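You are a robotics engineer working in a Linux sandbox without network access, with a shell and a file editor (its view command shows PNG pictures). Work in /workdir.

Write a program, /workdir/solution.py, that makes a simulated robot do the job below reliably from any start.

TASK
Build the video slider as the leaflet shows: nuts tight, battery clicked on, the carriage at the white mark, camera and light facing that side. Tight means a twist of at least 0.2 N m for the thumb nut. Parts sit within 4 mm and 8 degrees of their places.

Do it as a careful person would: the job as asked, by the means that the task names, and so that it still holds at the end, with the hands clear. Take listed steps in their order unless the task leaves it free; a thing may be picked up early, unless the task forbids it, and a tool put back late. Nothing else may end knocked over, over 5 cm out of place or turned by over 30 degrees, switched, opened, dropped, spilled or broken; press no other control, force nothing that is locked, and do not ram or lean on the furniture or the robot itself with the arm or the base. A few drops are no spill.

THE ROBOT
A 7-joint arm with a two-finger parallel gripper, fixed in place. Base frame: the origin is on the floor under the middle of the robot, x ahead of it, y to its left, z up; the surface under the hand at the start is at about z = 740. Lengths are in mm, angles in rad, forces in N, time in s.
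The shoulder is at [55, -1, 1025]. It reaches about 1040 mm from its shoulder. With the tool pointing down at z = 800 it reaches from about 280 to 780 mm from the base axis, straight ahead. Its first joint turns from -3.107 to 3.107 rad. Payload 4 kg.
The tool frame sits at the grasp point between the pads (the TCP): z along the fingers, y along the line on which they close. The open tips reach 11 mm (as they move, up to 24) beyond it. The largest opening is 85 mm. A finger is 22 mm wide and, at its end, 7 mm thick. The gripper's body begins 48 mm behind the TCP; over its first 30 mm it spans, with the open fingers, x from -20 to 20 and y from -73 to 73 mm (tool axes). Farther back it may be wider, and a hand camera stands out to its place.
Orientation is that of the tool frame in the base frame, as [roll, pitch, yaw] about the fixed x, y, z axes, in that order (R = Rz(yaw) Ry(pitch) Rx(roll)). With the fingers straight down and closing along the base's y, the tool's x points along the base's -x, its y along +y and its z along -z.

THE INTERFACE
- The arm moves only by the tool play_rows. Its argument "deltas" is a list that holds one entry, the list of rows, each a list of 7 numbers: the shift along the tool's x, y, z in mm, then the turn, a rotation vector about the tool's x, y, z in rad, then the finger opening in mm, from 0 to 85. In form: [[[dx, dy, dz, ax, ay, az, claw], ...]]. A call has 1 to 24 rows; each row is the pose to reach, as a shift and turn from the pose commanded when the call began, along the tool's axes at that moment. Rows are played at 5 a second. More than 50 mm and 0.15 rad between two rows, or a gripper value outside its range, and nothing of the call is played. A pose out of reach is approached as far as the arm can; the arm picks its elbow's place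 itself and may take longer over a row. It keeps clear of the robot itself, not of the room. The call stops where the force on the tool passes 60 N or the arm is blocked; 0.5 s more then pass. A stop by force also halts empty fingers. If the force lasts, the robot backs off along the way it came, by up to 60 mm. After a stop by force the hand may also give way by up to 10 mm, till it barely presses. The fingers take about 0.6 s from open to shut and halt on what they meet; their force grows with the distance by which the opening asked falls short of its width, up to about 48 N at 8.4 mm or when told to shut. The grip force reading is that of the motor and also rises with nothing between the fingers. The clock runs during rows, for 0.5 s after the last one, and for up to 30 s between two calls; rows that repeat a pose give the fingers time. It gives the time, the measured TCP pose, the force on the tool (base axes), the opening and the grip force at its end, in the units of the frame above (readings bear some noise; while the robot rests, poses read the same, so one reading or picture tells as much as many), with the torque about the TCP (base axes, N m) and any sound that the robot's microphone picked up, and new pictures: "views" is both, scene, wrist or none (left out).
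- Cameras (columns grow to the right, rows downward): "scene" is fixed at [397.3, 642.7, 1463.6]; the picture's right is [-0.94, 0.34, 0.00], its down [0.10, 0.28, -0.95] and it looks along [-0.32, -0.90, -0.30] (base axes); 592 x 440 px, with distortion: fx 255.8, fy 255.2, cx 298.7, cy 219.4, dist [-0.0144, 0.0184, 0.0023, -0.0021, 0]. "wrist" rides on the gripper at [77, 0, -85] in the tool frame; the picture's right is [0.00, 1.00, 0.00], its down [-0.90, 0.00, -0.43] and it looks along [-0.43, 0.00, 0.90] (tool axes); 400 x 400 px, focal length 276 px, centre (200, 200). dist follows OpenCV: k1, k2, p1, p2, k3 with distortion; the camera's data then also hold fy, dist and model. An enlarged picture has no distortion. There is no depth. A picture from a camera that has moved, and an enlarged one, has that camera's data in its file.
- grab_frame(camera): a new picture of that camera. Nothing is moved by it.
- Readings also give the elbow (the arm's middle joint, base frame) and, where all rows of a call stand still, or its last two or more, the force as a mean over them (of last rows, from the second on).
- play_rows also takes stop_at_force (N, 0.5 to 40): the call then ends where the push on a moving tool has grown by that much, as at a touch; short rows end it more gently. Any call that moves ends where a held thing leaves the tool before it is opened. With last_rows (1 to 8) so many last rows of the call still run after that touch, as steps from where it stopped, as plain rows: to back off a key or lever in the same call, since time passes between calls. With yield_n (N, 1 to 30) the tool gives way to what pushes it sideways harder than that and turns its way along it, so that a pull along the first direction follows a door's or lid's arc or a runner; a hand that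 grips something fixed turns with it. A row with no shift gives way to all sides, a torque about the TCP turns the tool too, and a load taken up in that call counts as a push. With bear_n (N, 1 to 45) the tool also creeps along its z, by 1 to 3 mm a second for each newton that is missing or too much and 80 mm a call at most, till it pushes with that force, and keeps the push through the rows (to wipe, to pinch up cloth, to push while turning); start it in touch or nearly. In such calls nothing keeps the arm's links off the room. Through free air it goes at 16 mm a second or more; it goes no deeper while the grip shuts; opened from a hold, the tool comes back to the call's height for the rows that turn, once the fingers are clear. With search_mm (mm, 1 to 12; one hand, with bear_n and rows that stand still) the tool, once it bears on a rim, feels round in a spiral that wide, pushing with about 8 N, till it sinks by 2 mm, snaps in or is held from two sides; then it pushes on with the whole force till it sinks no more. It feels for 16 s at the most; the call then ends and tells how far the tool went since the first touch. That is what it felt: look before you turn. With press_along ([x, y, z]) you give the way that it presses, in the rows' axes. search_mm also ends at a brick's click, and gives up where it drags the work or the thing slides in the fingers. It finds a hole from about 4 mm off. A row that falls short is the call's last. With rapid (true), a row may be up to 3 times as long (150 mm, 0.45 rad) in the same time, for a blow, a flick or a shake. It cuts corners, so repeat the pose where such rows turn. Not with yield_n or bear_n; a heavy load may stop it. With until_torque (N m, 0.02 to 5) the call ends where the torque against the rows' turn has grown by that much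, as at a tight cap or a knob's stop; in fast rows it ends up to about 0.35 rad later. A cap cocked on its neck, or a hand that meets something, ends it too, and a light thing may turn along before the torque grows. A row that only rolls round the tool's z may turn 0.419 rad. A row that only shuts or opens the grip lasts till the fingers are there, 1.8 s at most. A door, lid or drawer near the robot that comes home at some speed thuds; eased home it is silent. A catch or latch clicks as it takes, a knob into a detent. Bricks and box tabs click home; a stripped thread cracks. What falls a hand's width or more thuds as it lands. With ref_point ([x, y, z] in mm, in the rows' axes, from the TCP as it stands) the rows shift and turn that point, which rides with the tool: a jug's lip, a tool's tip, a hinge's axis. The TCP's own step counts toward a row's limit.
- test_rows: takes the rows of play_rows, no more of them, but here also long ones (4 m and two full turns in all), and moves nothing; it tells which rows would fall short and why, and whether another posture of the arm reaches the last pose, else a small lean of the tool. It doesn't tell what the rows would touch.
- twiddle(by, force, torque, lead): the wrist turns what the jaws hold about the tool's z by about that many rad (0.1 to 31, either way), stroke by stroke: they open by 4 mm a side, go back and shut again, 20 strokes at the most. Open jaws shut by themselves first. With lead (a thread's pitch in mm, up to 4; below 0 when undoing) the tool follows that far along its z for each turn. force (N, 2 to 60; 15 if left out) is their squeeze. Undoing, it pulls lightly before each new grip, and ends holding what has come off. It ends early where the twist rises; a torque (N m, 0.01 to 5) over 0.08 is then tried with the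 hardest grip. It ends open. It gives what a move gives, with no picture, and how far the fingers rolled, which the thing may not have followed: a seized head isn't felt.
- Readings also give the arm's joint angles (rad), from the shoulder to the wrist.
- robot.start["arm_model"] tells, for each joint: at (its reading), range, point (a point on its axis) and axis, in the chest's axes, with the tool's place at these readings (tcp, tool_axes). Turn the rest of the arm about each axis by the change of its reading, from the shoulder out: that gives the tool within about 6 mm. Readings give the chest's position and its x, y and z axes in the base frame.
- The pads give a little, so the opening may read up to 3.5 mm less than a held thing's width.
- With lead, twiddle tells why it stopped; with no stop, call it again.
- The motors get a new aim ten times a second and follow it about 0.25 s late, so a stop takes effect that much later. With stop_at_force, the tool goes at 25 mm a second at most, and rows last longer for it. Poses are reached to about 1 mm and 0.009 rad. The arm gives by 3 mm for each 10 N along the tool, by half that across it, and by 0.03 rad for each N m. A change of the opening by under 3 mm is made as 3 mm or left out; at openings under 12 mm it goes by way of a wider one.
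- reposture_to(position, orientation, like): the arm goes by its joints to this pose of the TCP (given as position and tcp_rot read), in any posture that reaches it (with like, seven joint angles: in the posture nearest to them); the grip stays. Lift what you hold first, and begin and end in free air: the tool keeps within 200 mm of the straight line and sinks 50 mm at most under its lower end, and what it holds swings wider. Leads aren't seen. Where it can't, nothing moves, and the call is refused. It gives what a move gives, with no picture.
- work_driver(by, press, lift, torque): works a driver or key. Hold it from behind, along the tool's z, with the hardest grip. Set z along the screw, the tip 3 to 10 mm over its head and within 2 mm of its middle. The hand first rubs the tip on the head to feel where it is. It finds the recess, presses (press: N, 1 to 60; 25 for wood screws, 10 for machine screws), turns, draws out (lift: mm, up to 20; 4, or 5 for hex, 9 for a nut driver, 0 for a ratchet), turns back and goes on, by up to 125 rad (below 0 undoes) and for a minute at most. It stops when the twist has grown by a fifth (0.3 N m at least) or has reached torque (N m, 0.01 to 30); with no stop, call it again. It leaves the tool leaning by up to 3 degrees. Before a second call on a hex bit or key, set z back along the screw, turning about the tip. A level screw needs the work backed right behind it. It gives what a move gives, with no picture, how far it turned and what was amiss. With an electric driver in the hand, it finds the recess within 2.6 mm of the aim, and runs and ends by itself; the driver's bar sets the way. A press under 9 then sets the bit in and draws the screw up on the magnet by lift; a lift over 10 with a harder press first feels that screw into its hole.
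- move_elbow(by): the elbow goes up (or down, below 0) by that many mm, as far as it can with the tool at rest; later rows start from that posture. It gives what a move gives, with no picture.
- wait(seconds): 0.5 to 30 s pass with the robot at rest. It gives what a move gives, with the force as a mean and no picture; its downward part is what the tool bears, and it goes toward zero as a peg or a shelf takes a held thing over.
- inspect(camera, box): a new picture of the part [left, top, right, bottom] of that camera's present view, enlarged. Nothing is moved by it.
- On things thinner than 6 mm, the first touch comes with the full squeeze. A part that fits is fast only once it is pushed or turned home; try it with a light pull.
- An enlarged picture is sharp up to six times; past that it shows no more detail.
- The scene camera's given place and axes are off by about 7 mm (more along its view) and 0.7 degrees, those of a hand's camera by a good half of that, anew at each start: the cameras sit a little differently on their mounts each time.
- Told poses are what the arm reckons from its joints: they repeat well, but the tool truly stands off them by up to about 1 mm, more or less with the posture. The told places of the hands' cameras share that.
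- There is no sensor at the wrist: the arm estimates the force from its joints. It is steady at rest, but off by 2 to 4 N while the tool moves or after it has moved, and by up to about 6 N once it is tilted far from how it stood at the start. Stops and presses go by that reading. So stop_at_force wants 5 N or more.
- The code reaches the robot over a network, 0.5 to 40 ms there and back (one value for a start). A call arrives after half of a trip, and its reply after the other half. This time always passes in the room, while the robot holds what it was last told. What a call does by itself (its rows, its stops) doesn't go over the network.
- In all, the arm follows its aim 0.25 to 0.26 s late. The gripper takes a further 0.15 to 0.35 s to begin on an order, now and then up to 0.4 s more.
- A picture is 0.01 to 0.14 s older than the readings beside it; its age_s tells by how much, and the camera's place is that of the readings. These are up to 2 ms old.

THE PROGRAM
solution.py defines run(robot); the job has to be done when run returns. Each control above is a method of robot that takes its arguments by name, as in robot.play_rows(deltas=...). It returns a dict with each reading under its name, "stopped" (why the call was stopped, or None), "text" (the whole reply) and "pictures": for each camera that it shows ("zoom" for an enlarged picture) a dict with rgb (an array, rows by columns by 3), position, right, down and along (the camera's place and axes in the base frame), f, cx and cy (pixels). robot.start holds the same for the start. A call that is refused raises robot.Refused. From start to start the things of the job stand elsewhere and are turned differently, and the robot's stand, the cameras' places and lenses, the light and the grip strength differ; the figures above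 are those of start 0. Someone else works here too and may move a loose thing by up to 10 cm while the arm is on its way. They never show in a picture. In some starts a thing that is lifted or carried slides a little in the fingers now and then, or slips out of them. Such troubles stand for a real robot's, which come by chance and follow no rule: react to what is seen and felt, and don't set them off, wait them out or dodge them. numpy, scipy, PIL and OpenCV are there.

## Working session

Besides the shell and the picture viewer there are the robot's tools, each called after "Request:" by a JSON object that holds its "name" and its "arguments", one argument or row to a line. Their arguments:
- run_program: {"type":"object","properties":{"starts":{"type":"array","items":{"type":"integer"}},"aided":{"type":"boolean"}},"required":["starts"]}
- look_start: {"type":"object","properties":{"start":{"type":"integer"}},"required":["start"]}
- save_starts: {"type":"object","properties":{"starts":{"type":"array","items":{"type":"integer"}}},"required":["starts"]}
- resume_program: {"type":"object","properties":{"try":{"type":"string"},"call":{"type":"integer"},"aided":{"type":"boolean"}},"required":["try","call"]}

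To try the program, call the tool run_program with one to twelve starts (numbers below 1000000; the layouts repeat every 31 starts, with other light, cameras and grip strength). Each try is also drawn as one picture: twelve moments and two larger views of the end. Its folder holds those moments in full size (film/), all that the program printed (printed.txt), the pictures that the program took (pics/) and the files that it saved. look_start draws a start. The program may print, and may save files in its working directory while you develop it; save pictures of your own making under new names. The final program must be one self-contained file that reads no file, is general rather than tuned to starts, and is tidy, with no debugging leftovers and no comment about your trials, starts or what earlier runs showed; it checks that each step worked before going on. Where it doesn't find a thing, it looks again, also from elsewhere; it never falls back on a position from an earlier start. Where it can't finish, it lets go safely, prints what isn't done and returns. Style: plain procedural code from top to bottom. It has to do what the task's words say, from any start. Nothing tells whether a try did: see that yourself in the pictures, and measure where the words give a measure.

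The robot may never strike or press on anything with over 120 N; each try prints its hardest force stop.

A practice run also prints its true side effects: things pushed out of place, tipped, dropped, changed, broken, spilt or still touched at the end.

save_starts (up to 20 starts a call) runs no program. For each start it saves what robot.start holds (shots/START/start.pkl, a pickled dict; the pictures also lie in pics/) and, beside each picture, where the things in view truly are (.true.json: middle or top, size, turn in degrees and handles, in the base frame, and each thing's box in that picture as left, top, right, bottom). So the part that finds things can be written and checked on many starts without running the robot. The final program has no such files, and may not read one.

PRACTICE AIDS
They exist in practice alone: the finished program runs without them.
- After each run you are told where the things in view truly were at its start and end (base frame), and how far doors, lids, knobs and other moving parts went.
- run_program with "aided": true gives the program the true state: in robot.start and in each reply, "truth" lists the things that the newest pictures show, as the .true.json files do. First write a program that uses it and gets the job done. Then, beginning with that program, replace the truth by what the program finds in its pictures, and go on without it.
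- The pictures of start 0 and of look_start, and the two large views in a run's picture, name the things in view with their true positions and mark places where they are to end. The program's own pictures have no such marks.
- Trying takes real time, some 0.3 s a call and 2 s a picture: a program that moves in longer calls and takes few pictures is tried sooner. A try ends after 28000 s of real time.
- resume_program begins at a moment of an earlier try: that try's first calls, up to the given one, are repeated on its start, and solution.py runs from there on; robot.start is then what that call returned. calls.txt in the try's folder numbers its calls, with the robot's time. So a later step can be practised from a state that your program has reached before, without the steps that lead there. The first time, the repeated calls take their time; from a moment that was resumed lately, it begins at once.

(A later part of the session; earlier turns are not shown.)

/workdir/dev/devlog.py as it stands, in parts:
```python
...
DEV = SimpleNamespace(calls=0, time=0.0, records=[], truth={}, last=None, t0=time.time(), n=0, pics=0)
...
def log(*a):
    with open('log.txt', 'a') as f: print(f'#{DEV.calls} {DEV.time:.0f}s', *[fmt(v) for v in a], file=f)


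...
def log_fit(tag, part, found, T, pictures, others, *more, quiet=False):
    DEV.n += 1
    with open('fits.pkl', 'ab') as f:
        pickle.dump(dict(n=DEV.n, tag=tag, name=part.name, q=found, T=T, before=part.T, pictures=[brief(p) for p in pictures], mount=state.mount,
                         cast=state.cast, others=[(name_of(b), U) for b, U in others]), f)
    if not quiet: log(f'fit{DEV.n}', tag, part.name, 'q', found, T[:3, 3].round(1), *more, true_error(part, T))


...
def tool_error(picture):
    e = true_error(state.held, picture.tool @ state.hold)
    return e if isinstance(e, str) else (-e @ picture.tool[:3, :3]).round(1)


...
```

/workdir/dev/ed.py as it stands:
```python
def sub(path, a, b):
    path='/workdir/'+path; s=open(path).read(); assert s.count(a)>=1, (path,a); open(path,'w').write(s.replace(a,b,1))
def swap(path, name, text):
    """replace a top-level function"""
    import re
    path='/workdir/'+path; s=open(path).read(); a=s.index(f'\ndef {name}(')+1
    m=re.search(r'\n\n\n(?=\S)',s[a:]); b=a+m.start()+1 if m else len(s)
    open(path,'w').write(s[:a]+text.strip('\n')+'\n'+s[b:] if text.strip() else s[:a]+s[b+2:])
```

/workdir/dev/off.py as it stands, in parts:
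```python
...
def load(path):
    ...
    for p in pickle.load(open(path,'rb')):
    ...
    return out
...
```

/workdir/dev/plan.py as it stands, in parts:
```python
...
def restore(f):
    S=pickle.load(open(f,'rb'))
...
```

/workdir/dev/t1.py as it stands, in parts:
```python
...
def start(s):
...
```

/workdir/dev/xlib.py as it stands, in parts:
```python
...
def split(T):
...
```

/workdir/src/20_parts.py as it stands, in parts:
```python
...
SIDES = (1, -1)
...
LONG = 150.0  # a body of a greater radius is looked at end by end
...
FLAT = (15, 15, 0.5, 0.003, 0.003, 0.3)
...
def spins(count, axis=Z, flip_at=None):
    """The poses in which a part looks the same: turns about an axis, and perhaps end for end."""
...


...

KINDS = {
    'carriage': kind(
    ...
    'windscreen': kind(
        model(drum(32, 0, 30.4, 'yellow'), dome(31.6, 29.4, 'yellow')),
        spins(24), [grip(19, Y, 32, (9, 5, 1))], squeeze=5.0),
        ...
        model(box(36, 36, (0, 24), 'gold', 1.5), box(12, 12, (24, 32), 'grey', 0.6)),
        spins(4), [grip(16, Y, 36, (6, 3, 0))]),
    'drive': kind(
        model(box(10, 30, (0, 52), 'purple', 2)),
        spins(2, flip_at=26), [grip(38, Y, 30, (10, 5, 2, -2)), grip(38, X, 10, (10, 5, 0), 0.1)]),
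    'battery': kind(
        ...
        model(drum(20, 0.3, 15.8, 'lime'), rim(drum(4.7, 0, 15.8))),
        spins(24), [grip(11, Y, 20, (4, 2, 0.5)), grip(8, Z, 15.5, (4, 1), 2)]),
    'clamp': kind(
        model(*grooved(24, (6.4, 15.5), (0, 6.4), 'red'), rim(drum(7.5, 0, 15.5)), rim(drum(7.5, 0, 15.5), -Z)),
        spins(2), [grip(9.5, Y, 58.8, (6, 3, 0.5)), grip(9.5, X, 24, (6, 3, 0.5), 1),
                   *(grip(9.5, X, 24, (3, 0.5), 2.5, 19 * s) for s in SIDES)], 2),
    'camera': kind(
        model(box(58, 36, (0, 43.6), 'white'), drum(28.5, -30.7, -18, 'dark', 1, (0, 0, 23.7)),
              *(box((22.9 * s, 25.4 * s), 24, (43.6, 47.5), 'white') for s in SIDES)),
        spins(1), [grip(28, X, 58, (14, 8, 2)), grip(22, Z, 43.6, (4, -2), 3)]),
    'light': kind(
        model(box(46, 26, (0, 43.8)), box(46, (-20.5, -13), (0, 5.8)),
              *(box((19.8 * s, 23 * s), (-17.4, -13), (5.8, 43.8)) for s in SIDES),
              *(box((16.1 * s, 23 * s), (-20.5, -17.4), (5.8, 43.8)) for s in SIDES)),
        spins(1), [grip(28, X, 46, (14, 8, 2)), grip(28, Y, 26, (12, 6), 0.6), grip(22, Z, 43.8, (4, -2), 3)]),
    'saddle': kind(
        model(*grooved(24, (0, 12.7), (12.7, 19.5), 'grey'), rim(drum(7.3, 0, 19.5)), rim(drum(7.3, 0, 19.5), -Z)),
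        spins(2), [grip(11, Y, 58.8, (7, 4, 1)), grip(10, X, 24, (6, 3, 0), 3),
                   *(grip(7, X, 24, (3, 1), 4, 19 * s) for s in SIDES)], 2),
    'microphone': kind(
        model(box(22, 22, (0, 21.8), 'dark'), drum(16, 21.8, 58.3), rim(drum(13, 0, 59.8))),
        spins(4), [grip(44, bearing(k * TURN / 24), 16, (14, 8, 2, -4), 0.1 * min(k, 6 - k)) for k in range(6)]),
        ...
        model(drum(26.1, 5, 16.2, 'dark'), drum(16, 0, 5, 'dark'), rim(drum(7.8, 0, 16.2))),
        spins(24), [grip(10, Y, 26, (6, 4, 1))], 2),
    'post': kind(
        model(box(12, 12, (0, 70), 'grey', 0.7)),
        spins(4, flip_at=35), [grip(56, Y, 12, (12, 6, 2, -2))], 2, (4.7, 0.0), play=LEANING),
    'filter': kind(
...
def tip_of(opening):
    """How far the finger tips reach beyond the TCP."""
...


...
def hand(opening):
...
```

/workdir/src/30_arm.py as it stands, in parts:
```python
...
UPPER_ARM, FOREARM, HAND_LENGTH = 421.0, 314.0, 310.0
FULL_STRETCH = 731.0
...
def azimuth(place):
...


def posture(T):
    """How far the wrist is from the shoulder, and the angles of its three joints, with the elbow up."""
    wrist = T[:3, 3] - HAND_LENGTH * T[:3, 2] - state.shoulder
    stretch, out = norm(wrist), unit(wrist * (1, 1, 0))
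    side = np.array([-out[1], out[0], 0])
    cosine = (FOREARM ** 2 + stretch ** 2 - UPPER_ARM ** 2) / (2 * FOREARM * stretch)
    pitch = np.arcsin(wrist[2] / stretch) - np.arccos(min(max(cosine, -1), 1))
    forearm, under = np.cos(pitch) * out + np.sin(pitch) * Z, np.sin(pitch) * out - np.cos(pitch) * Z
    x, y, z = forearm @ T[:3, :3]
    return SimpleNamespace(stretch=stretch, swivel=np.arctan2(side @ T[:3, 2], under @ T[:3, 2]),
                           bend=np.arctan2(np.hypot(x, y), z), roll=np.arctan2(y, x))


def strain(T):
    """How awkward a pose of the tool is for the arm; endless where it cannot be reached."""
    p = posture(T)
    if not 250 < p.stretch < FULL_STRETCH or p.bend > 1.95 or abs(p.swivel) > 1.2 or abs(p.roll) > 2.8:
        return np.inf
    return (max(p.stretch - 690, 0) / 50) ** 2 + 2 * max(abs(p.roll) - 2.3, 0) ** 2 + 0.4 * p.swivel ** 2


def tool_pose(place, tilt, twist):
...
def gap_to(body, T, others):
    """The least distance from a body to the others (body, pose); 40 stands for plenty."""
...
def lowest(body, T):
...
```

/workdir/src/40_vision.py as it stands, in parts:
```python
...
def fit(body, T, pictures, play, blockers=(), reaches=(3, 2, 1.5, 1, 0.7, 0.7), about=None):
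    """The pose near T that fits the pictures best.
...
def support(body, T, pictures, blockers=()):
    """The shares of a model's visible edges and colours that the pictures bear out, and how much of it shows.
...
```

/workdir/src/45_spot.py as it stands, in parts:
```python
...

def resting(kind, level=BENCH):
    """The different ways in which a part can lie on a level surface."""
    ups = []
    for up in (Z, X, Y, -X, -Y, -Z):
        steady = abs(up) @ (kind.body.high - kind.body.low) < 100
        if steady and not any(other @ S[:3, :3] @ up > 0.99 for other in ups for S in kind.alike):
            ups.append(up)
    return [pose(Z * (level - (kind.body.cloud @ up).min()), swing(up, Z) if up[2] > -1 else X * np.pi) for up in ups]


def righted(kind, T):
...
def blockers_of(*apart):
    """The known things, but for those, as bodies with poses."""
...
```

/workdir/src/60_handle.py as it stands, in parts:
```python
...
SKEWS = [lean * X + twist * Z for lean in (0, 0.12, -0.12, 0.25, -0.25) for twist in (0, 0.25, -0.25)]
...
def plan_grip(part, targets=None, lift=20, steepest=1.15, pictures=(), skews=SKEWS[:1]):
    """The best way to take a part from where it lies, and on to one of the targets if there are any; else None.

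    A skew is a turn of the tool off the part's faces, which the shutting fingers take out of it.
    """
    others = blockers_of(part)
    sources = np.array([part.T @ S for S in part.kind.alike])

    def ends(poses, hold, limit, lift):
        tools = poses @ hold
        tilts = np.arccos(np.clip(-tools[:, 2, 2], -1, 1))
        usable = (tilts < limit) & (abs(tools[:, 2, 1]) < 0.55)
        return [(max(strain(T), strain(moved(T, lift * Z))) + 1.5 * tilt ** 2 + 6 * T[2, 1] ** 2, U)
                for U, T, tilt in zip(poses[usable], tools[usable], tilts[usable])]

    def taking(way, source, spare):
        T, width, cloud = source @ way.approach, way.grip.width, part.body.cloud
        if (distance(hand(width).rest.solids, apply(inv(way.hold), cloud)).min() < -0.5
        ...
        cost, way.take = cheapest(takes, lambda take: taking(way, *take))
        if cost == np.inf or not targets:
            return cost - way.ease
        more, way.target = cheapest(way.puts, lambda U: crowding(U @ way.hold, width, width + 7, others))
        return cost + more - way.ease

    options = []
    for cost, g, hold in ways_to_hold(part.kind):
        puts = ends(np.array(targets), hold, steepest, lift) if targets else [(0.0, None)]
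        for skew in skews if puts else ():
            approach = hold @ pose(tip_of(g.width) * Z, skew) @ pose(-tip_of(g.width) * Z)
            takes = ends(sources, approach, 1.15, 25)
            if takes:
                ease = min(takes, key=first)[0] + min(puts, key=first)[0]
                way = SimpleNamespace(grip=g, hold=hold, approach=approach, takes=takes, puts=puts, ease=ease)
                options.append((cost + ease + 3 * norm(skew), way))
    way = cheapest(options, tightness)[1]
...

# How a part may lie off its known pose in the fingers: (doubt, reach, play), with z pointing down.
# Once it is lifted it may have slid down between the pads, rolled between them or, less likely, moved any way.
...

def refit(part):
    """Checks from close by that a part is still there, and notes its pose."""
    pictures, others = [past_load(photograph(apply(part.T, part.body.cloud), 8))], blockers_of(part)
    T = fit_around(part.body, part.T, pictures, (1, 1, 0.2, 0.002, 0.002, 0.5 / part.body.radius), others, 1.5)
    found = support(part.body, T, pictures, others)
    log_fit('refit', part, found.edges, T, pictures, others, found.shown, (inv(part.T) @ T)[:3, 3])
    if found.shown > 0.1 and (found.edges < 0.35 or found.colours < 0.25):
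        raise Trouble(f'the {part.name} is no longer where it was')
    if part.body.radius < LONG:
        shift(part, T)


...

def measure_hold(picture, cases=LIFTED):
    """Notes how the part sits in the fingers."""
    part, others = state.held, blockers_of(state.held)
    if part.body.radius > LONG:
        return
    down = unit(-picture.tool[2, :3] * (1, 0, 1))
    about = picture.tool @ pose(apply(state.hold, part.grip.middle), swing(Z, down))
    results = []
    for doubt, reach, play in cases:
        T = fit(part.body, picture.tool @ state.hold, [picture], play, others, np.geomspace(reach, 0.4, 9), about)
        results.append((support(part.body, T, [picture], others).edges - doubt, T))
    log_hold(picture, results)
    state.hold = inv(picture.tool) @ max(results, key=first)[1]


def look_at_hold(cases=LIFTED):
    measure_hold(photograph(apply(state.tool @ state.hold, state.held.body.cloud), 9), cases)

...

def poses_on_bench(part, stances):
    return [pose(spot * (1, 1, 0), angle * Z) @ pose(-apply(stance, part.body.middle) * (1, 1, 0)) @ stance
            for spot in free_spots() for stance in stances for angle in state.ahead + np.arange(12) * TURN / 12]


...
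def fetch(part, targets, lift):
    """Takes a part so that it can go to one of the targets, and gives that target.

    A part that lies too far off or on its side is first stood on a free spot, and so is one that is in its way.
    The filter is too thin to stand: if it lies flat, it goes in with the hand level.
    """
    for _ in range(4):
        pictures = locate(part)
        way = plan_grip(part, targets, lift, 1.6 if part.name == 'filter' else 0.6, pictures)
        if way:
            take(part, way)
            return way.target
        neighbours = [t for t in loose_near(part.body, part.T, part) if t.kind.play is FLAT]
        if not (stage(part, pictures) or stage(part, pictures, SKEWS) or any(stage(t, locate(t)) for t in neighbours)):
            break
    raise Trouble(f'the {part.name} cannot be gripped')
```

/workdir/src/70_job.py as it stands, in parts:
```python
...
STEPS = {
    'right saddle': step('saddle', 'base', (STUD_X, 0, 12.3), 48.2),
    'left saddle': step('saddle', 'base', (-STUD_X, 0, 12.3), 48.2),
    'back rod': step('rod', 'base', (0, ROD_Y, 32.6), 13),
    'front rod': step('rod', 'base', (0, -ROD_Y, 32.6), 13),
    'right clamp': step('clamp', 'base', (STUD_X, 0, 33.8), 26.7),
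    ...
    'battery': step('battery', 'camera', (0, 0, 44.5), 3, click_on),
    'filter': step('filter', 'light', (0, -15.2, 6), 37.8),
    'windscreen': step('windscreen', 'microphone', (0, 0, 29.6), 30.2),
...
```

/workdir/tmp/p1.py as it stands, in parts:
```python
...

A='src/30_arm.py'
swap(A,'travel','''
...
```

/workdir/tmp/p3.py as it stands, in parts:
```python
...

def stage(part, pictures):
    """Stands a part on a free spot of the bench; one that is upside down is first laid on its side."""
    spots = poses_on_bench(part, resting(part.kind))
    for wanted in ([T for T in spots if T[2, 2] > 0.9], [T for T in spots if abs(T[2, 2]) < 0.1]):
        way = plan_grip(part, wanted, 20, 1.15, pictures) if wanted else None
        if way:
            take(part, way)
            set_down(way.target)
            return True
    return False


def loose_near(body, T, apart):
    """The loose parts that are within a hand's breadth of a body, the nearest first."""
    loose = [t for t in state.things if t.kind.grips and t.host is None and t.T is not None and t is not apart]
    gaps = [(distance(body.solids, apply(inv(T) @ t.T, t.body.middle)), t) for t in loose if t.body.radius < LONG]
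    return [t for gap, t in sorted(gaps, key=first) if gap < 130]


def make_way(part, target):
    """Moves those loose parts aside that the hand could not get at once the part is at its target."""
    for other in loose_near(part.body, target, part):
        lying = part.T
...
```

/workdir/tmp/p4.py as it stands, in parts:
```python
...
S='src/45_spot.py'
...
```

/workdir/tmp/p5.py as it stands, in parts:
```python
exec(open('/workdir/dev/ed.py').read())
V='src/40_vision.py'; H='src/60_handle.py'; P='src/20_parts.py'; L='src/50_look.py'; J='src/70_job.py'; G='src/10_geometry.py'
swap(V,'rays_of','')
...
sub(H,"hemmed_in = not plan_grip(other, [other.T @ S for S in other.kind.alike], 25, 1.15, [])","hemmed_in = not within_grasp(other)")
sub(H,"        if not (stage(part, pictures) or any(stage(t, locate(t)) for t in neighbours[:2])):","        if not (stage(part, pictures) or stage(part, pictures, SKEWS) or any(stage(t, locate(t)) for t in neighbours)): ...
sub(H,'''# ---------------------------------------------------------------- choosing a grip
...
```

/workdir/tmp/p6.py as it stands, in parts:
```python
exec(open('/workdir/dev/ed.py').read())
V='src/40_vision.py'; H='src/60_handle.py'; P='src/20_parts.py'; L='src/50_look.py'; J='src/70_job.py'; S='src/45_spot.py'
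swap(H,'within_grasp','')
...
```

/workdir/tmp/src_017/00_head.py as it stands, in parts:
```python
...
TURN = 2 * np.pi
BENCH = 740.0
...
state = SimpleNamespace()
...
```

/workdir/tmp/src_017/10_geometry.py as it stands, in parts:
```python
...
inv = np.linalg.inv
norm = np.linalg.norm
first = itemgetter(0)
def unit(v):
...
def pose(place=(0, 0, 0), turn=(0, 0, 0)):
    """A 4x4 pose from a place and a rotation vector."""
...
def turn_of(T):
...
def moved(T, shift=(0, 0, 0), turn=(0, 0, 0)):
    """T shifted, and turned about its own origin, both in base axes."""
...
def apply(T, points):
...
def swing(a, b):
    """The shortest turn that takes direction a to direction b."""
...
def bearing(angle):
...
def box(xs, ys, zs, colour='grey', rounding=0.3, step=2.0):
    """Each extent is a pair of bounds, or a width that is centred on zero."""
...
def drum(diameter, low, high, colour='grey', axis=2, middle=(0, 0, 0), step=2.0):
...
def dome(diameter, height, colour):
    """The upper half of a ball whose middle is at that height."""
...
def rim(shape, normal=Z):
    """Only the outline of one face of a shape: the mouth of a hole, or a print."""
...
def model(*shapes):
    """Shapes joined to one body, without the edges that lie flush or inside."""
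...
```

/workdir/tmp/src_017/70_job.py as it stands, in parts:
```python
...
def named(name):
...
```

```bash
cd /workdir && cat dev/ed.py dev/plan.py dev/mc.py dev/build.py; cat dev/off.py | head -40; git status 2>/dev/null | head -3; ls tmp | head -40
```

```text
def sub(path, a, b):
    path='/workdir/'+path; s=open(path).read(); assert s.count(a)>=1, (path,a); open(path,'w').write(s.replace(a,b,1))
def swap(path, name, text):
    """replace a top-level function"""
    import re
    path='/workdir/'+path; s=open(path).read(); a=s.index(f'\ndef {name}(')+1
    m=re.search(r'\n\n\n(?=\S)',s[a:]); b=a+m.start()+1 if m else len(s)
    open(path,'w').write(s[:a]+text.strip('\n')+'\n'+s[b:] if text.strip() else s[:a]+s[b+2:])
exec(open('/workdir/dev/off.py').read())
def restore(f):
    S=pickle.load(open(f,'rb'))
    state.things=[thing(n,T) for n,T,_,_ in S['things']]
    for t,(_,_,h,seat) in zip(state.things,S['things']): t.host,t.seat=None if h is None else state.things[h],seat
    state.built={k:state.things[i] for k,i in S['built'].items()}; state.held=None; state.shoulder=np.array([58,0,1025.]); state.ahead=S['ahead']
def show(part,way):
    if not way: return print(part.name,'none')
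    A,B=way.take[0]@way.approach,way.target@way.hold
    print(part.name,way.grip.across,way.take[1],way.hold[:3,3],'tilt',np.arccos(-A[2,2]).round(2),np.arccos(-B[2,2]).round(2),'crowd',crowding(A,way.grip.width,way.grip.width+way.take[1],blockers_of(part)))
if __name__=='__main__':
  for f,title in (('017_start5/state_647.pkl','microphone'),('017_start7/state_357.pkl','right nut')):
    restore('/workdir/runs/'+f); job=STEPS[title]; part=[t for t in named(job.name) if t.host is None][0]; host=state.built[job.host]
    t=time.time(); show(part,plan_grip(part,[host.T@job.seat@S for S in part.kind.alike],job.entry+10,.6,[])); print(time.time()-t)
    t=time.time(); show(part,plan_grip(part,[part.T@S for S in part.kind.alike],25,1.15,[])); print(time.time()-t)
"""Monte-Carlo: can parts be gripped at the places seen in the layouts?"""
__name__='x'
exec(open('/workdir/dev/plan.py').read())
rng=np.random.default_rng(int(sys.argv[1])); from collections import Counter; C=Counter()
small=['saddle','clamp','nut','level','riser','drive','camera','light','microphone','battery','windscreen']
t0=time.time()
for run in sorted(glob.glob('/workdir/runs/01[678]_*')):
    fs=sorted(glob.glob(run+'/state_*.pkl'),key=lambda f:int(f.split('_')[-1][:-4]))
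    if len(fs)<21: continue
    restore(fs[0]); places=[t.T[:3,3] for t in state.things if t.name in small and t.T is not None]
    places=sorted(places,key=lambda p:-norm(p[:2]))[:5]
    for k,(title,job) in enumerate(STEPS.items()):
        if job.name not in small or title.startswith('left'): continue
        restore(fs[k]); part=[t for t in named(job.name) if t.host is None][0]
        state.things=[t for t in state.things if t is part or t.host is not None or t.name not in small]
        for _ in range(50):
            p=places[rng.integers(5)]+rng.normal(0,30,3)
            part.T=pose((*p[:2],BENCH),Z*rng.uniform(0,TURN))
            if gap_to(part.body,part.T,blockers_of(part))>18 and norm(p[:2]-(58,0))<930: break
        if plan_grip(part): C['ok']+=1; continue
        r='skew' if plan_grip(part,skews=SKEWS) else 'NONE'; C[r]+=1
        B=state.things[1].T; Lf=named('leaflet')[0].T
        print(run[-11:],title,r,'r',round(norm(p[:2]-(58,0))),'base',apply(inv(B),p)[:2].round(),'leaflet',apply(inv(pose(Lf[:3,3],Z*yaw_of(Lf))),p)[:2].round(),flush=True)
print(C,time.time()-t0)
"""build.py [final] [resume=runs/.../state_N.pkl] [exp=file]"""
import sys,glob,re,pickle
opt=dict(a.split('=') if '=' in a else (a,1) for a in sys.argv[1:])
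s=''.join(open(f).read() for f in sorted(glob.glob('/workdir/src/*.py')))
if 'final' in opt:
    s=''.join(l for l in s.splitlines(True) if not re.match(r'\s*log(_\w+)?\(',l))
else:
    s+='\nRESUME = '+(repr(open(opt['resume'],'rb').read()) if 'resume' in opt else 'None')+'\n'+open('/workdir/dev/devlog.py').read()
    if 'exp' in opt: s+='\n'+open(opt['exp']).read()
compile(s,'solution.py','exec'); open('/workdir/solution.py','w').write(s); print(len(s.splitlines()),'lines')
import pickle,json,glob,time,sys
for f in sorted(glob.glob('/workdir/src/*.py')): exec(compile(open(f).read(),f,'exec'))
log_picture=lambda *a:None
np.set_printoptions(suppress=True,precision=2,linewidth=200)
TRUE={'slider base':'base','rod saddle':'saddle','slider rod':'rod','rod clamp':'clamp','carriage':'carriage','bubble level':'level','camera riser':'riser','mini camera':'camera','accessory post':'post','memory drive':'drive','microphone':'microphone','windscreen':'windscreen','cube light':'light'}
def load(path):
    state.camera_gaps=[]; state.mount=NOMINAL_MOUNT.copy(); state.opening=85; state.cast=np.ones(3,np.float32); out=[]; state.things={}; state.held=None
    for p in pickle.load(open(path,'rb')):
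        state.tool=p['T']; q=develop(p); q.tag=p['tag']; out.append(q)
    return out
def overlay(pic,items,scale=1,blockers=()):
    im=cv2.resize(getattr(pic,'rgb',pic.smooth).astype(np.uint8)[...,::-1].copy(),None,fx=scale,fy=scale,interpolation=cv2.INTER_CUBIC)
    for body,T in items:
        P=visible_edges(body,T,pic,blockers)[0]
        if len(P):
            for u in project(pic,P): cv2.circle(im,tuple(int(((v+.5)*scale-.5)*16) for v in u),9,(0,255,0),-1,cv2.LINE_AA,4)
    return im
def grid(ims,cols,fn='/workdir/tmp/a.png'):
    ims=list(ims)
    while len(ims)%cols: ims.append(ims[0]*0)
    cv2.imwrite(fn,np.vstack([np.hstack(ims[i:i+cols]) for i in range(0,len(ims),cols)]))

def folder(a):
    a=a.split(':'); return glob.glob(f'/workdir/runs/{int(a[0]):03d}_'+('start'+a[1] if a[1:] else '*'))[0]
def records(run):
    out={}
    with open(run+'/fits.pkl','rb') as f:
        while True:
            try: r=pickle.load(f)
            except EOFError: return out
            out[r['n']]=r
def revive(run,r,offset=None):
    """pictures, blockers of a record"""
    state.mount=r['mount']; state.cast=r['cast']; pics=[]
    for m in r['pictures']:
        p=SimpleNamespace(**m,cache={}); f=sorted((f for f in glob.glob(m.get('folder',run)+'/pics/*.png') if '/000_' not in f),key=lambda f:int(f.split('/')[-1].split('_')[0]))[m['index']]
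        p.rgb=cv2.imread(f)[...,::-1]; p.smooth=cv2.GaussianBlur(p.rgb.astype(np.float32),(0,0),.8); pics.append(p)
    return pics,[(KINDS[n].body,U) for n,U in r['others']]
log=lambda *a:print(*a)
for _n in 'log_fit log_hold log_plan log_miss log_stop'.split(): globals()[_n]=lambda *a,**k:None
a.png
b.png
c.png
m.py
meas.pkl
meas2.pkl
mem.txt
o1.txt
o2.txt
p1.py
p2.py
p3.py
p4.py
p5.py
p6.py
ps.txt
scene.png
src_017
t5.py
t6.py
t7.py
t8.py
t9.py
things0.pkl
things1.pkl
things11.pkl
things13.pkl
things15.pkl
things18.pkl
things3.pkl
things7.pkl
things8.pkl
things9.pkl
wrist.png
```

```bash
cd /workdir && cp -r src tmp/src_019 && cat > tmp/p7.py <<'E'
exec(open('/workdir/dev/ed.py').read())
P='src/20_parts.py'
swap(P,'grip','''
def grip(height, across, width, depths, cost=0.0, x=0.0, y=0.0):
    """Two opposite faces to hold about that place, and how far beyond it the finger tips may go."""
    return SimpleNamespace(middle=np.array([x, y, height]), across=across, width=width, depths=depths, cost=cost)
''')
swap(P,'kind','''
def kind(body, alike, grips=(), count=1, heights=(0.0,), squeeze=9.0, play=FLAT, stiff=False, leans=()):
    """A sort of part. A stiff one is a push fit.

    The heights are those over the bench at which a loose, upright one may be.
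    The leans are slanting directions in the part that may point up once it has fallen.
    """
    return SimpleNamespace(body=body, alike=alike, grips=grips, count=count, squeeze=squeeze, play=play, stiff=stiff,
                           stances=[pose(Z * (BENCH + height)) for height in heights], leans=leans)
''')
sub(P,'''KINDS = {''','''def socket():
    return rim(box(13, 13, (0, 1), rounding=0), -Z)


KINDS = {''')
sub(P,"dome(31.6, 29.4, 'yellow')),","dome(31.6, 29.4, 'yellow'), rim(drum(17, 0, 1), -Z)),")
sub(P,"spins(4), [grip(16, Y, 36, (6, 3, 0))]),","spins(4), [grip(16, Y, 36, (6, 3, 0))], leans=[8 * X - 12 * Z]),")
sub(P,"[grip(38, Y, 30, (10, 5, 2, -2)),","[grip(38, Y, 30, (10, 5, 2, -2, -5)),")
sub(P,"spins(24), [grip(11, Y, 20, (4, 2, 0.5)), grip(8, Z, 15.5, (4, 1), 2)]),","spins(24), [grip(11, Y, 20, (4, 2, 0.5)), grip(6, Y, 20, (1, 0), 2), grip(8, Z, 15.5, (4, 1), 2)]),")
sub(P,"""grip(9.5, X, 24, (6, 3, 0.5), 1),
                   *(grip(9.5, X, 24, (3, 0.5), 2.5, 19 * s) for s in SIDES)], 2),""","""grip(9.5, X, 24, (6, 3, 0.5), 1), grip(5, Y, 58.8, (2, 0.5), 2),
                   *(grip(9.5, X, 24, (3, 0.5), 2.5, y=19 * s) for s in SIDES)], 2),""")
sub(P,"""(43.6, 47.5), 'white') for s in SIDES)),
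        spins(1), [grip(28, X, 58, (14, 8, 2)), grip(22, Z, 43.6, (4, -2), 3)]),""","""(43.6, 47.5), 'white') for s in SIDES), socket()),
        spins(1), [grip(28, X, 58, (14, 8, 2)), grip(23.7, Y, 48.7, (10, 4, -2), 2.5, y=-6.35),
                   grip(21.8, Z, 43.6, (4, -2), 3)], leans=[12.7 * s * X + 14.7 * Y for s in SIDES]),""")
sub(P,"""        model(box(46, 26, (0, 43.8)), box(46, (-20.5, -13), (0, 5.8)),
              *(box((19.8 * s, 23 * s), (-17.4, -13), (5.8, 43.8)) for s in SIDES),
              *(box((16.1 * s, 23 * s), (-20.5, -17.4), (5.8, 43.8)) for s in SIDES)),
        spins(1), [grip(28, X, 46, (14, 8, 2)), grip(28, Y, 26, (12, 6), 0.6), grip(22, Z, 43.8, (4, -2), 3)]),""",
"""        model(box(46, 26, (0, 43.8)), box(46, (-20.5, -13), (0, 4)), socket(),
              *(box((19.8 * s, 23 * s), (-17.4, -13), (4, 43.8)) for s in SIDES),
              *(box((16.1 * s, 23 * s), (-20.5, -17.4), (4, 43.8)) for s in SIDES)),
        spins(1), [grip(28, X, 46, (14, 8, 2)), grip(28, Y, 26, (12, 6), 0.6), grip(21.9, Z, 43.8, (4, -2), 3),
                   *(grip(24, Y, 33.5, (9, 5), 3, 19 * s, -3.75) for s in SIDES)]),""")
sub(P,"""grip(10, X, 24, (6, 3, 0), 3),
                   *(grip(7, X, 24, (3, 1), 4, 19 * s) for s in SIDES)], 2),""","""grip(8, Y, 58.8, (2,), 2), grip(10, X, 24, (6, 3, 0), 3),
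                   *(grip(7, X, 24, (3, 1), 4, y=19 * s) for s in SIDES)], 2),""")
sub(P,"spins(24), [grip(10, Y, 26, (6, 4, 1))], 2),","spins(24), [grip(10, Y, 26, (6, 4, 1)), grip(12.5, Y, 26, (4,), 0.7), grip(3, Y, 26, (5.5, 4), 2)], 2,\n        leans=[Z - X]),")
sub(P,"rim(drum(13, 0, 59.8))),","rim(drum(13, 0, 59.8)), socket()),")
sub(P,"[grip(56, Y, 12, (12, 6, 2, -2))]","[grip(56, Y, 12, (12, 6, 2, -2, -4.5))]")
sub('src/70_job.py',"(0, -15.2, 6), 37.8)","(0, -15.2, 4), 39.8)")

swap('src/45_spot.py','resting','''
def resting(kind, level=BENCH):
    """The different ways in which a part can lie on a level surface, the upright one first."""
    ups = []
    for up in unit(np.array([Z, X, Y, -X, -Y, -Z, *kind.leans])):
        steady = abs(up) @ (kind.body.high - kind.body.low) < 100
        if steady and not any(other @ S[:3, :3] @ up > 0.99 for other in ups for S in kind.alike):
            ups.append(up)
    return [pose(Z * (level - (kind.body.cloud @ up).min()), swing(up, Z) if up[2] > -1 else X * np.pi) for up in ups]
''')

H='src/60_handle.py'
s=open('/workdir/'+H).read(); a=s.index('# How a part may lie off its known pose'); b=s.index('def refit')
s=s[:a]+'''# How a part may lie off its known pose in the fingers: (doubt, slide, reach, play), with z pointing down.
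# Once it is lifted it may have slid between the pads, rolled between them or, less likely, moved any way.
FRESH_GRIP = [(0.0, 0, 1.0, (0.8, 0.6, 0.15, 0.004, 0.008, 0.004)),
              (0.05, 0, 2.5, (1.5, 0.6, 0.15, 0.004, 0.008, 0.004)),
              (0.3, 0, 6.0, (4.0, 0.6, 2.0, 0.006, 0.15, 0.006))]
LIFTED = [(0.0, 0, 1.0, (0.1, 0.15, 0.5, 0.002, 0.005, 0.002)),
          *((0.1 + slide ** 2 / 2000, slide, 1.5, (0.2, 0.15, 1.5, 0.002, 0.01, 0.002)) for slide in range(-4, 15, 2)),
          (0.15, 0, 3.0, (0.3, 0.15, 0.5, 0.002, 0.005, 0.2)),
          *((0.22, slide, 2.5, (2.0, 0.15, 2.0, 0.004, 0.1, 0.004)) for slide in (0, 4, 8)),
          (0.25, 0, 6.0, (4.0, 0.15, 4.0, 0.004, 0.15, 0.05))]


'''+s[b:]
open('/workdir/'+H,'w').write(s)
swap(H,'measure_hold','''
def measure_hold(picture, cases=LIFTED):
    """Notes how the part sits in the fingers."""
    part, others = state.held, blockers_of(state.held)
    if part.body.radius > LONG:
        return
    down = unit(-picture.tool[2, :3] * (1, 0, 1))
    best = (-1.0, None)
    for doubt, slide, reach, play in cases:
        if 1 - doubt > best[0]:
            hold = pose(slide * down) @ state.hold
            about = picture.tool @ pose(apply(hold, part.grip.middle), swing(Z, down))
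            T = fit(part.body, picture.tool @ hold, [picture], play, others, np.geomspace(reach, 0.4, 7), about)
            best = max(best, (support(part.body, T, [picture], others).edges - doubt, T), key=first)
    log_hold(picture, best)
    state.hold = inv(picture.tool) @ best[1]
''')
swap('dev/devlog.py','log_hold','''
def log_hold(picture, best):
    H = inv(picture.tool) @ best[1]; m = state.held.grip.middle
    d = apply(H, m) - apply(state.hold, m); r = (turn_of(H @ inv(state.hold)) * 1000).round()
    log_fit('hold', state.held, *best, [picture], blockers_of(state.held), quiet=True)
    log(f'fit{DEV.n} hold', 'SLID' if norm(d) > 1.2 or norm(r) > 25 or best[0] < 0.45 else 'firm', state.held.name, best[0], d.round(1), r, 'true', tool_error(picture))
''')
E
python3 tmp/p7.py
cat > dev/mc2.py <<'E'
"""Can tumbled parts be righted?  mc2.py SEED [kinds]"""
__name__='x'
exec(open('/workdir/dev/plan.py').read())
rng=np.random.default_rng(int(sys.argv[1])); log=lambda *a:None
runs=[r for r in sorted(glob.glob('/workdir/runs/019_*')) if len(glob.glob(r+'/state_*'))>=21]
look_around=lambda p:[]
locate=lambda p:[]
trace=[]
def take(part,way):
    A=way.take[0]@way.approach; B=way.target@way.hold
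    trace.append(f"{part.name[:3]} w{way.grip.width:.0f} {np.arccos(min(1,-A[2,2])):.2f}>{np.arccos(min(1,-B[2,2])):.2f}"+('s' if norm(way.approach-way.hold)>1e-6 else '')); state.cur=part
def set_down(T): state.cur.T=T
for k,(title,job) in enumerate(STEPS.items()):
    if title.startswith(('left','back','front')) or sys.argv[2:] and job.name not in sys.argv[2:]: continue
    for stance in resting(KINDS[job.name])[1:]:
        run=runs[rng.integers(len(runs))]
        fs=sorted(glob.glob(run+'/state_*.pkl'),key=lambda f:int(f.split('_')[-1][:-4]))
        restore(fs[k]); state.work_area=pickle.load(open(fs[k],'rb'))['extra']['work_area']
        part=[t for t in named(job.name) if t.host is None][0]; host=state.built[job.host]; a,b=part.T[:3,3],(host.T@job.seat)[:3,3]
        for _ in range(200):
            p=a+(b-a)*rng.uniform(0,1)+rng.normal(0,30,3)
            part.T=pose((*p[:2],0),Z*rng.uniform(0,TURN))@stance
            if gap_to(part.body,part.T,blockers_of(part))>5: break
        g=gap_to(part.body,part.T,blockers_of(part)); trace.clear(); t0=time.time()
        try: fetch(part,[host.T@job.seat@S for S in part.kind.alike],job.entry+10); r='ok'
        except Trouble as e: r='FAIL'
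        print(r,job.name,stance[2,:3].round(1),'gap',round(g),'r',round(norm(p[:2]-(58,0))),trace,f'{time.time()-t0:.0f}s',flush=True)
E
OMP_NUM_THREADS=1 timeout 570 python3 dev/mc2.py 1
```

```text
FAIL saddle [1. 0. 0.] gap 11 r 577 ['sad w59 0.26>0.26', 'sad w59 0.00>0.00', 'sad w59 0.00>0.00', 'sad w59 0.00>0.00'] 14s
FAIL saddle [0. 1. 0.] gap 11 r 614 ['sad w24 0.13>0.13', 'sad w24 0.00>0.00', 'sad w24 0.00>0.00', 'sad w24 0.00>0.00'] 10s
FAIL saddle [ 0.  0. -1.] gap 20 r 585 ['sad w59 0.65>0.92', 'sad w59 0.00>0.00', 'sad w59 0.00>0.00', 'sad w59 0.92>0.65'] 24s
FAIL clamp [1. 0. 0.] gap 12 r 481 ['cla w59 0.13>0.13', 'cla w59 0.00>0.00', 'cla w59 0.00>0.00', 'cla w59 0.00>0.00'] 11s
FAIL clamp [0. 1. 0.] gap 7 r 619 ['cla w24 0.00>0.00', 'cla w24 0.00>0.00', 'cla w24 0.00>0.00', 'cla w24 0.00>0.00'] 11s
FAIL clamp [ 0.  0. -1.] gap 9 r 527 ['cla w59 0.52>1.05s', 'cla w59 0.00>0.00', 'cla w59 0.00>0.00', 'cla w59 0.00>0.00'] 46s
FAIL nut [1. 0. 0.] gap 22 r 633 ['nut w26 0.00>0.00', 'nut w26 0.00>0.00', 'nut w26 0.00>0.00', 'nut w26 0.00>0.00'] 22s
ok nut [ 0.  0. -1.] gap 40 r 709 ['nut w26 0.65>0.92', 'nut w26 0.79>0.79', 'nut w26 0.00>0.00'] 29s
ok nut [-0.7  0.   0.7] gap 24 r 684 ['nut w26 0.30>0.52'] 1s
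FAIL carriage [0. 1. 0.] gap 11 r 526 ['bat w26 0.00>0.00', 'win w32 0.00>0.00', 'win w32 0.00>0.00', 'win w32 0.00>0.00'] 7s
FAIL carriage [ 0. -1.  0.] gap 6 r 471 ['ris w36 0.00>0.00', 'ris w36 0.00>0.00', 'bat w26 0.00>0.00', 'bat w26 0.00>0.00'] 3s
FAIL carriage [ 0.  0. -1.] gap 40 r 424 ['bat w26 0.00>0.00', 'bat w26 0.00>0.00', 'bat w26 0.00>0.00', 'bat w26 0.00>0.00'] 7s
FAIL level [1. 0. 0.] gap 40 r 493 ['lev w20 0.00>0.00', 'lev w20 0.00>0.00', 'lev w20 0.00>0.00', 'lev w20 0.00>0.00'] 17s
FAIL level [ 0.  0. -1.] gap 27 r 656 [] 169s
FAIL riser [1. 0. 0.] gap 24 r 694 ['ris w36 0.00>0.00', 'ris w36 0.00>0.00', 'ris w36 0.00>0.00', 'ris w36 0.00>0.00'] 3s
ok riser [ 0.  0. -1.] gap 11 r 704 ['ris w36 0.54>1.05s', 'ris w36 1.05>0.52'] 15s
FAIL riser [ 0.6  0.  -0.8] gap 40 r 665 ['ris w36 0.46>0.52', 'ris w36 0.00>0.00', 'ris w36 0.00>0.00', 'ris w36 0.00>0.00'] 3s
FAIL drive [1. 0. 0.] gap 9 r 681 ['dri w30 0.00>0.00', 'dri w30 0.00>0.00', 'dri w30 0.00>0.00', 'dri w30 0.00>0.00'] 19s
ok drive [0. 1. 0.] gap 26 r 659 ['dri w10 0.00>0.00', 'dri w10 0.00>0.00', 'dri w10 0.65>0.92', 'dri w30 0.00>0.03'] 5s
ok post [1. 0. 0.] gap 14 r 576 ['pos w12 0.52>1.05', 'pos w12 0.00>0.00'] 7s
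FAIL camera [1. 0. 0.] gap 40 r 683 ['cam w49 0.00>0.00', 'cam w49 0.00>0.00', 'cam w49 0.00>0.00', 'cam w49 0.00>0.00'] 12s
ok camera [0. 1. 0.] gap 6 r 572 ['cam w58 0.79>0.79', 'cam w58 0.00>0.03'] 1s
ok camera [-1.  0.  0.] gap 33 r 691 ['cam w49 0.52>1.05', 'cam w58 0.13>0.11'] 1s
FAIL camera [ 0. -1.  0.] gap 8 r 636 ['cam w58 0.00>0.00', 'cam w58 0.00>0.00', 'cam w58 0.00>0.00', 'cam w58 0.00>0.00'] 12s
ok camera [ 0.  0. -1.] gap 18 r 696 ['cam w58 0.52>1.05', 'cam w58 0.79>0.79', 'cam w58 0.00>0.00'] 5s
FAIL camera [ 0.7  0.8 -0. ] gap 7 r 600 ['cam w44 0.20>0.20', 'cam w44 0.06>0.06', 'cam w44 0.06>0.06', 'cam w44 0.06>0.06'] 12s
FAIL camera [-0.7  0.8 -0. ] gap 35 r 725 ['cam w44 0.19>0.19', 'cam w44 0.06>0.06', 'cam w44 0.06>0.06', 'cam w44 0.06>0.06'] 11s
ok light [1. 0. 0.] gap 20 r 710 ['lig w34 0.52>1.05', 'lig w46 0.00>0.00'] 2s
ok light [0. 1. 0.] gap 18 r 661 ['lig w46 0.52>1.05', 'lig w46 0.00>0.03'] 1s
ok light [-1.  0.  0.] gap 40 r 561 ['lig w34 0.65>0.92', 'lig w46 0.13>0.13'] 2s
ok light [ 0. -1.  0.] gap 11 r 576 ['lig w46 0.39>0.39', 'lig w46 0.65>0.92', 'lig w46 0.00>0.03'] 7s
ok light [ 0.  0. -1.] gap 40 r 678 ['lig w46 0.52>1.05', 'lig w46 0.52>1.05', 'lig w46 0.00>0.00'] 5s
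ok microphone [1. 0. 0.] gap 9 r 645 ['mic w16 0.29>0.29', 'mic w16 1.05>0.52'] 13s
ok microphone [ 0.  0. -1.] gap 30 r 644 ['mic w16 0.79>0.82s', 'mic w16 0.65>0.92', 'mic w16 0.00>0.00'] 35s
ok battery [1. 0. 0.] gap 40 r 618 ['bat w26 0.00>0.00', 'bat w26 0.00>0.00', 'bat w26 0.65>0.92', 'bat w26 0.00>0.03'] 6s
ok battery [0. 1. 0.] gap 8 r 500 ['bat w44 0.26>0.26', 'bat w44 0.65>0.92', 'bat w26 0.00>0.00'] 7s
```

```bash
cd /workdir && cat > tmp/p8.py <<'E'
exec(open('/workdir/dev/ed.py').read())
A='src/30_arm.py'; H='src/60_handle.py'
swap(A,'posture','''
def posture(T):
    """For poses of the tool: how far the wrist is from the shoulder, and its three angles, with the elbow up."""
    axis = T[..., :3, 2]
    wrist = T[..., :3, 3] - HAND_LENGTH * axis - state.shoulder
    stretch, out = norm(wrist, axis=-1), unit(wrist * (1, 1, 0))
    side = out[..., [1, 0, 2]] * (-1, 1, 0)
    cosine = (FOREARM ** 2 + stretch ** 2 - UPPER_ARM ** 2) / (2 * FOREARM * stretch)
    pitch = (np.arcsin(wrist[..., 2] / stretch) - np.arccos(np.clip(cosine, -1, 1)))[..., None]
    forearm, under = np.cos(pitch) * out + np.sin(pitch) * Z, np.sin(pitch) * out - np.cos(pitch) * Z
    x, y, z = np.einsum('...i,...ij->j...', forearm, T[..., :3, :3])
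    return SimpleNamespace(stretch=stretch, swivel=np.arctan2((side * axis).sum(axis=-1), (under * axis).sum(axis=-1)),
                           bend=np.arctan2(np.hypot(x, y), z), roll=np.arctan2(y, x))
''')
swap(A,'strain','''
def strain(T):
    """How awkward poses of the tool are for the arm; endless where they cannot be reached."""
    p = posture(T)
    possible = (250 < p.stretch) & (p.stretch < FULL_STRETCH) & (p.bend < 1.95) & (abs(p.swivel) < 1.2)
    cost = np.maximum(p.stretch - 690, 0) ** 2 / 2500 + 2 * np.maximum(abs(p.roll) - 2.3, 0) ** 2 + 0.4 * p.swivel ** 2
    return cost + np.where(possible & (abs(p.roll) < 2.8), 0, np.inf)
''')
sub(H,'''        usable = (tilts < limit) & (abs(tools[:, 2, 1]) < 0.55)
        return [(max(strain(T), strain(moved(T, lift * Z))) + 1.5 * tilt ** 2 + 6 * T[2, 1] ** 2, U)
                for U, T, tilt in zip(poses[usable], tools[usable], tilts[usable])]
''','''        usable = (tilts < limit) & (abs(tools[:, 2, 1]) < 0.55)
        if not usable.any():
            return []
        costs = strain(np.array([tools, pose(lift * Z) @ tools])).max(axis=0) + 1.5 * tilts ** 2 + 6 * tools[:, 2, 1] ** 2
        return [(cost, U) for cost, U in zip(costs[usable], poses[usable]) if cost < np.inf]
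''')
swap(H,'poses_on_bench','')
swap(H,'stage','''
def stage(part, pictures):
    """Moves a part to a free spot of the bench, and tells whether that was possible.

    It is stood upright if it can be. Else it is laid so that the hand can get at its top next time.
    """
    if not plan_grip(part, skews=SKEWS):
        return False
    stances = [T for T in resting(part.kind) if abs(T[2, :3]).max() > 0.99]
    spots = [pose(spot * (1, 1, 0), angle * Z) @ pose(-apply(T, part.body.middle) * (1, 1, 0)) @ T
             for spot in free_spots() for T in stances for angle in azimuth(spot) + np.arange(12) * TURN / 12]
    upright = [T for T in spots if T[2, 2] > 0.9 and part.name != 'filter']
    lying = [T for T in spots if abs(T[2, 2]) < 0.1 and T[:3, 2] @ bearing(azimuth(T[:3, 3])) < 0.2]
    for wanted in (upright, lying, spots):
        for skews in (SKEWS[:1], SKEWS) if wanted else ():
            way = plan_grip(part, wanted, 20, 1.15, pictures, skews)
            if way:
                take(part, way)
                set_down(way.target)
                return True
    return False
''')
sub(H,"if not (stage(part, pictures) or stage(part, pictures, SKEWS) or any(","if not (stage(part, pictures) or any(")
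sub(H,"""        puts = ends(np.array(targets), hold, steepest, lift) if targets else [(0.0, None)]""","""        puts = ends(goals, hold, steepest, lift) if targets else [(0.0, None)]""")
sub(H,"""    sources = np.array([part.T @ S for S in part.kind.alike])
""","""    sources, goals = np.array([part.T @ S for S in part.kind.alike]), np.array(targets)
""")
E
python3 tmp/p8.py
OMP_NUM_THREADS=1 timeout 560 python3 dev/mc2.py 1 saddle clamp nut level riser > tmp/o1.txt 2>&1 &
OMP_NUM_THREADS=1 timeout 560 python3 dev/mc2.py 1 drive post camera light microphone battery filter windscreen > tmp/o2.txt 2>&1; wait; cat tmp/o1.txt tmp/o2.txt
```

```text
ok saddle [1. 0. 0.] gap 11 r 577 ['sad w59 0.65>0.92s', 'sad w59 0.00>0.00'] 25s
FAIL saddle [0. 1. 0.] gap 11 r 614 ['sad w24 0.13>0.13', 'sad w24 0.00>0.00', 'sad w24 0.00>0.00', 'sad w24 0.00>0.00'] 15s
FAIL saddle [ 0.  0. -1.] gap 20 r 585 ['sad w59 0.65>0.92', 'sad w59 0.39>0.39', 'sad w59 0.00>0.00', 'sad w59 0.91>0.65s'] 47s
FAIL clamp [1. 0. 0.] gap 12 r 481 ['cla w59 0.13>0.13', 'cla w59 0.00>0.00', 'cla w59 0.00>0.00', 'cla w59 0.00>0.00'] 19s
FAIL clamp [0. 1. 0.] gap 7 r 619 ['cla w24 0.00>0.00', 'cla w24 0.00>0.00', 'cla w24 0.00>0.00', 'cla w24 0.00>0.00'] 13s
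FAIL clamp [ 0.  0. -1.] gap 9 r 527 ['cla w59 0.52>1.05s', 'cla w59 0.00>0.00', 'cla w59 0.00>0.00', 'cla w59 0.00>0.00'] 45s
ok nut [1. 0. 0.] gap 22 r 633 ['nut w26 0.00>0.00', 'nut w26 0.92>0.65s', 'nut w26 0.00>0.00'] 78s
ok nut [ 0.  0. -1.] gap 40 r 709 ['nut w26 0.65>0.92', 'nut w26 0.91>0.65s', 'nut w26 0.00>0.00'] 82s
ok nut [-0.7  0.   0.7] gap 24 r 684 ['nut w26 0.30>0.52'] 0s
ok level [1. 0. 0.] gap 17 r 535 ['lev w20 0.66>0.92s', 'lev w20 0.00>0.00'] 160s
ok drive [1. 0. 0.] gap 23 r 635 ['dri w30 0.52>1.05', 'dri w30 0.00>0.03'] 18s
ok drive [0. 1. 0.] gap 40 r 558 ['dri w10 0.65>0.92', 'dri w30 0.00>0.03'] 4s
ok post [1. 0. 0.] gap 19 r 593 ['pos w12 0.00>0.00', 'pos w12 0.52>1.05', 'pos w12 0.00>0.00'] 13s
ok camera [1. 0. 0.] gap 27 r 659 ['cam w49 0.52>1.05', 'cam w58 0.13>0.16'] 1s
FAIL camera [0. 1. 0.] gap 6 r 580 ['cam w58 0.13>0.13', 'cam w58 0.00>0.00', 'cam w58 0.00>0.00', 'cam w58 0.00>0.00'] 5s
ok camera [-1.  0.  0.] gap 25 r 619 ['cam w49 0.00>0.00', 'cam w49 0.52>1.05', 'cam w49 0.00>0.00'] 2s
ok camera [ 0. -1.  0.] gap 16 r 586 ['cam w58 0.52>1.05', 'cam w58 0.00>0.00'] 2s
ok camera [ 0.  0. -1.] gap 6 r 638 ['cam w58 0.52>1.05', 'cam w58 0.65>0.92', 'cam w58 0.00>0.03'] 3s
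ok camera [ 0.7  0.8 -0. ] gap 20 r 715 ['cam w58 0.65>1.05s', 'cam w58 0.00>0.00'] 2s
ok camera [-0.7  0.8 -0. ] gap 9 r 698 ['cam w58 0.67>1.05s', 'cam w58 0.00>0.00'] 2s
ok light [1. 0. 0.] gap 28 r 692 ['lig w44 0.13>0.13', 'lig w34 1.05>0.52'] 2s
ok light [0. 1. 0.] gap 31 r 633 ['lig w46 0.79>0.79s', 'lig w46 0.00>0.03'] 2s
ok light [-1.  0.  0.] gap 40 r 607 ['lig w34 0.79>0.79', 'lig w46 0.13>0.11'] 1s
ok light [ 0. -1.  0.] gap 33 r 619 ['lig w46 0.13>0.13', 'lig w46 0.65>0.92', 'lig w46 0.00>0.00'] 3s
ok light [ 0.  0. -1.] gap 40 r 695 ['lig w46 0.52>1.05', 'lig w46 0.79>0.79', 'lig w46 0.13>0.13'] 5s
ok microphone [1. 0. 0.] gap 40 r 620 ['mic w16 0.26>0.26', 'mic w16 1.05>0.52'] 6s
ok microphone [ 0.  0. -1.] gap 40 r 719 ['mic w16 0.91>0.70s', 'mic w16 0.52>1.05', 'mic w16 0.00>0.00'] 23s
ok battery [1. 0. 0.] gap 24 r 552 ['bat w26 0.00>0.00', 'bat w26 0.79>0.79s', 'bat w26 0.00>0.00'] 21s
ok battery [0. 1. 0.] gap 19 r 484 ['bat w44 0.55>1.05s', 'bat w26 0.00>0.00'] 14s
FAIL filter [1. 0. 0.] gap 34 r 499 ['fil w3 0.00>0.00', 'fil w3 0.00>0.00', 'fil w3 0.00>0.00', 'fil w3 0.00>0.00'] 9s
FAIL filter [0. 1. 0.] gap 26 r 444 ['fil w39 0.00>0.00', 'fil w39 0.00>0.00', 'fil w39 0.00>0.00', 'fil w39 0.00>0.00'] 21s
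ok windscreen [1. 0. 0.] gap 40 r 630 ['win w32 0.52>1.05', 'win w32 0.00>0.03'] 1s
FAIL windscreen [ 0.  0. -1.] gap 40 r 605 ['win w32 0.92>0.65', 'win w32 0.00>0.00', 'win w32 0.00>0.00', 'win w32 0.00>0.00'] 4s
```

```bash
cd /workdir && cat > tmp/t10.py <<'E'
exec(open('/workdir/dev/off.py').read())
state.shoulder=np.array([0,0,1025.])
for r in (420,520,650):
  for th in (0.52,0.65,0.79,0.92,1.05):
    for cam in (1,-1):
        row=''
        for a in np.arange(13)*TURN/24:   # direction of the wrist from the tip; 0 = outward
            d=bearing(a); z=-(np.cos(th)*Z+np.sin(th)*d); x=cam*(np.sin(th)*Z-np.cos(th)*d)
            T=np.eye(4); T[:3,:3]=np.column_stack([x,np.cross(z,x),z]); T[:3,3]=np.array([r,0,BENCH+10])-z*tip_of(26)
            p=posture(T); row+='S' if p.stretch>731 else 'B' if p.bend>1.95 else 'W' if abs(p.swivel)>1.2 else 'R' if abs(p.roll)>2.8 else '.'
        print(r,th,'cam up  ' if cam>0 else 'cam down',row,round(lowest(hand(26).rest,T)-BENCH,1),round(lowest(hand(59).rest,T@pose(Z*(tip_of(26)-tip_of(59))))-BENCH,1))
E
python3 tmp/t10.py; python3 - <<'E'
import pickle
d=pickle.load(open('/workdir/shots/0/start.pkl','rb')); print(d['arm_model']['range'])
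E
```

```text
420 0.52 cam up   RRR.....WWWWW 10.7 10.7
420 0.52 cam down ........WWWWW 10.7 10.7
420 0.65 cam up   RRR.....WWWWW 9.3 9.3
420 0.65 cam down ........WWWWW 9.3 9.3
420 0.79 cam up   RRR.....WWWWW 7.8 7.8
420 0.79 cam down ........WWWWW 2.8 -0.5
420 0.92 cam up   BRR....RWWWWW 6.5 6.5
420 0.92 cam down B.......WWWWW -15.5 -18.3
420 1.05 cam up   BBB....RWWWWB 5.2 5.2
420 1.05 cam down BBB.....WWWWB -33.4 -35.7
520 0.52 cam up   RR.......WWWW 10.7 10.7
520 0.52 cam down .........WWWW 10.7 10.7
520 0.65 cam up   BR.......WWWW 9.3 9.3
520 0.65 cam down B........WWWW 9.3 9.3
520 0.79 cam up   SSS.....WWWWW 7.8 7.8
520 0.79 cam down SSS.....WWWWW 2.8 -0.5
520 0.92 cam up   SSSS....WWWWW 6.5 6.5
520 0.92 cam down SSSS....WWWWW -15.5 -18.3
520 1.05 cam up   SSSSB...WWWWW 5.2 5.2
520 1.05 cam down SSSSB...WWWWW -33.4 -35.7
650 0.52 cam up   SSSSS........ 10.7 10.7
650 0.52 cam down SSSSS.......R 10.7 10.7
650 0.65 cam up   SSSSS.....WWW 9.3 9.3
650 0.65 cam down SSSSS.....WWW 9.3 9.3
650 0.79 cam up   SSSSSS...WWWW 7.8 7.8
650 0.79 cam down SSSSSS...WWWW 2.8 -0.5
650 0.92 cam up   SSSSSS..WWWWW 6.5 6.5
650 0.92 cam down SSSSSS..WWWWW -15.5 -18.3
650 1.05 cam up   SSSSSS..WWWWW 5.2 5.2
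650 1.05 cam down SSSSSS..WWWWW -33.4 -35.7
[[-3.05433, 3.05433], [-2.19911, 2.19911], [-3.05433, 3.05433], [0.03491, 2.53073], [-3.05433, 3.05433], [-2.04204, 2.04204], [-3.05433, 3.05433]]
```

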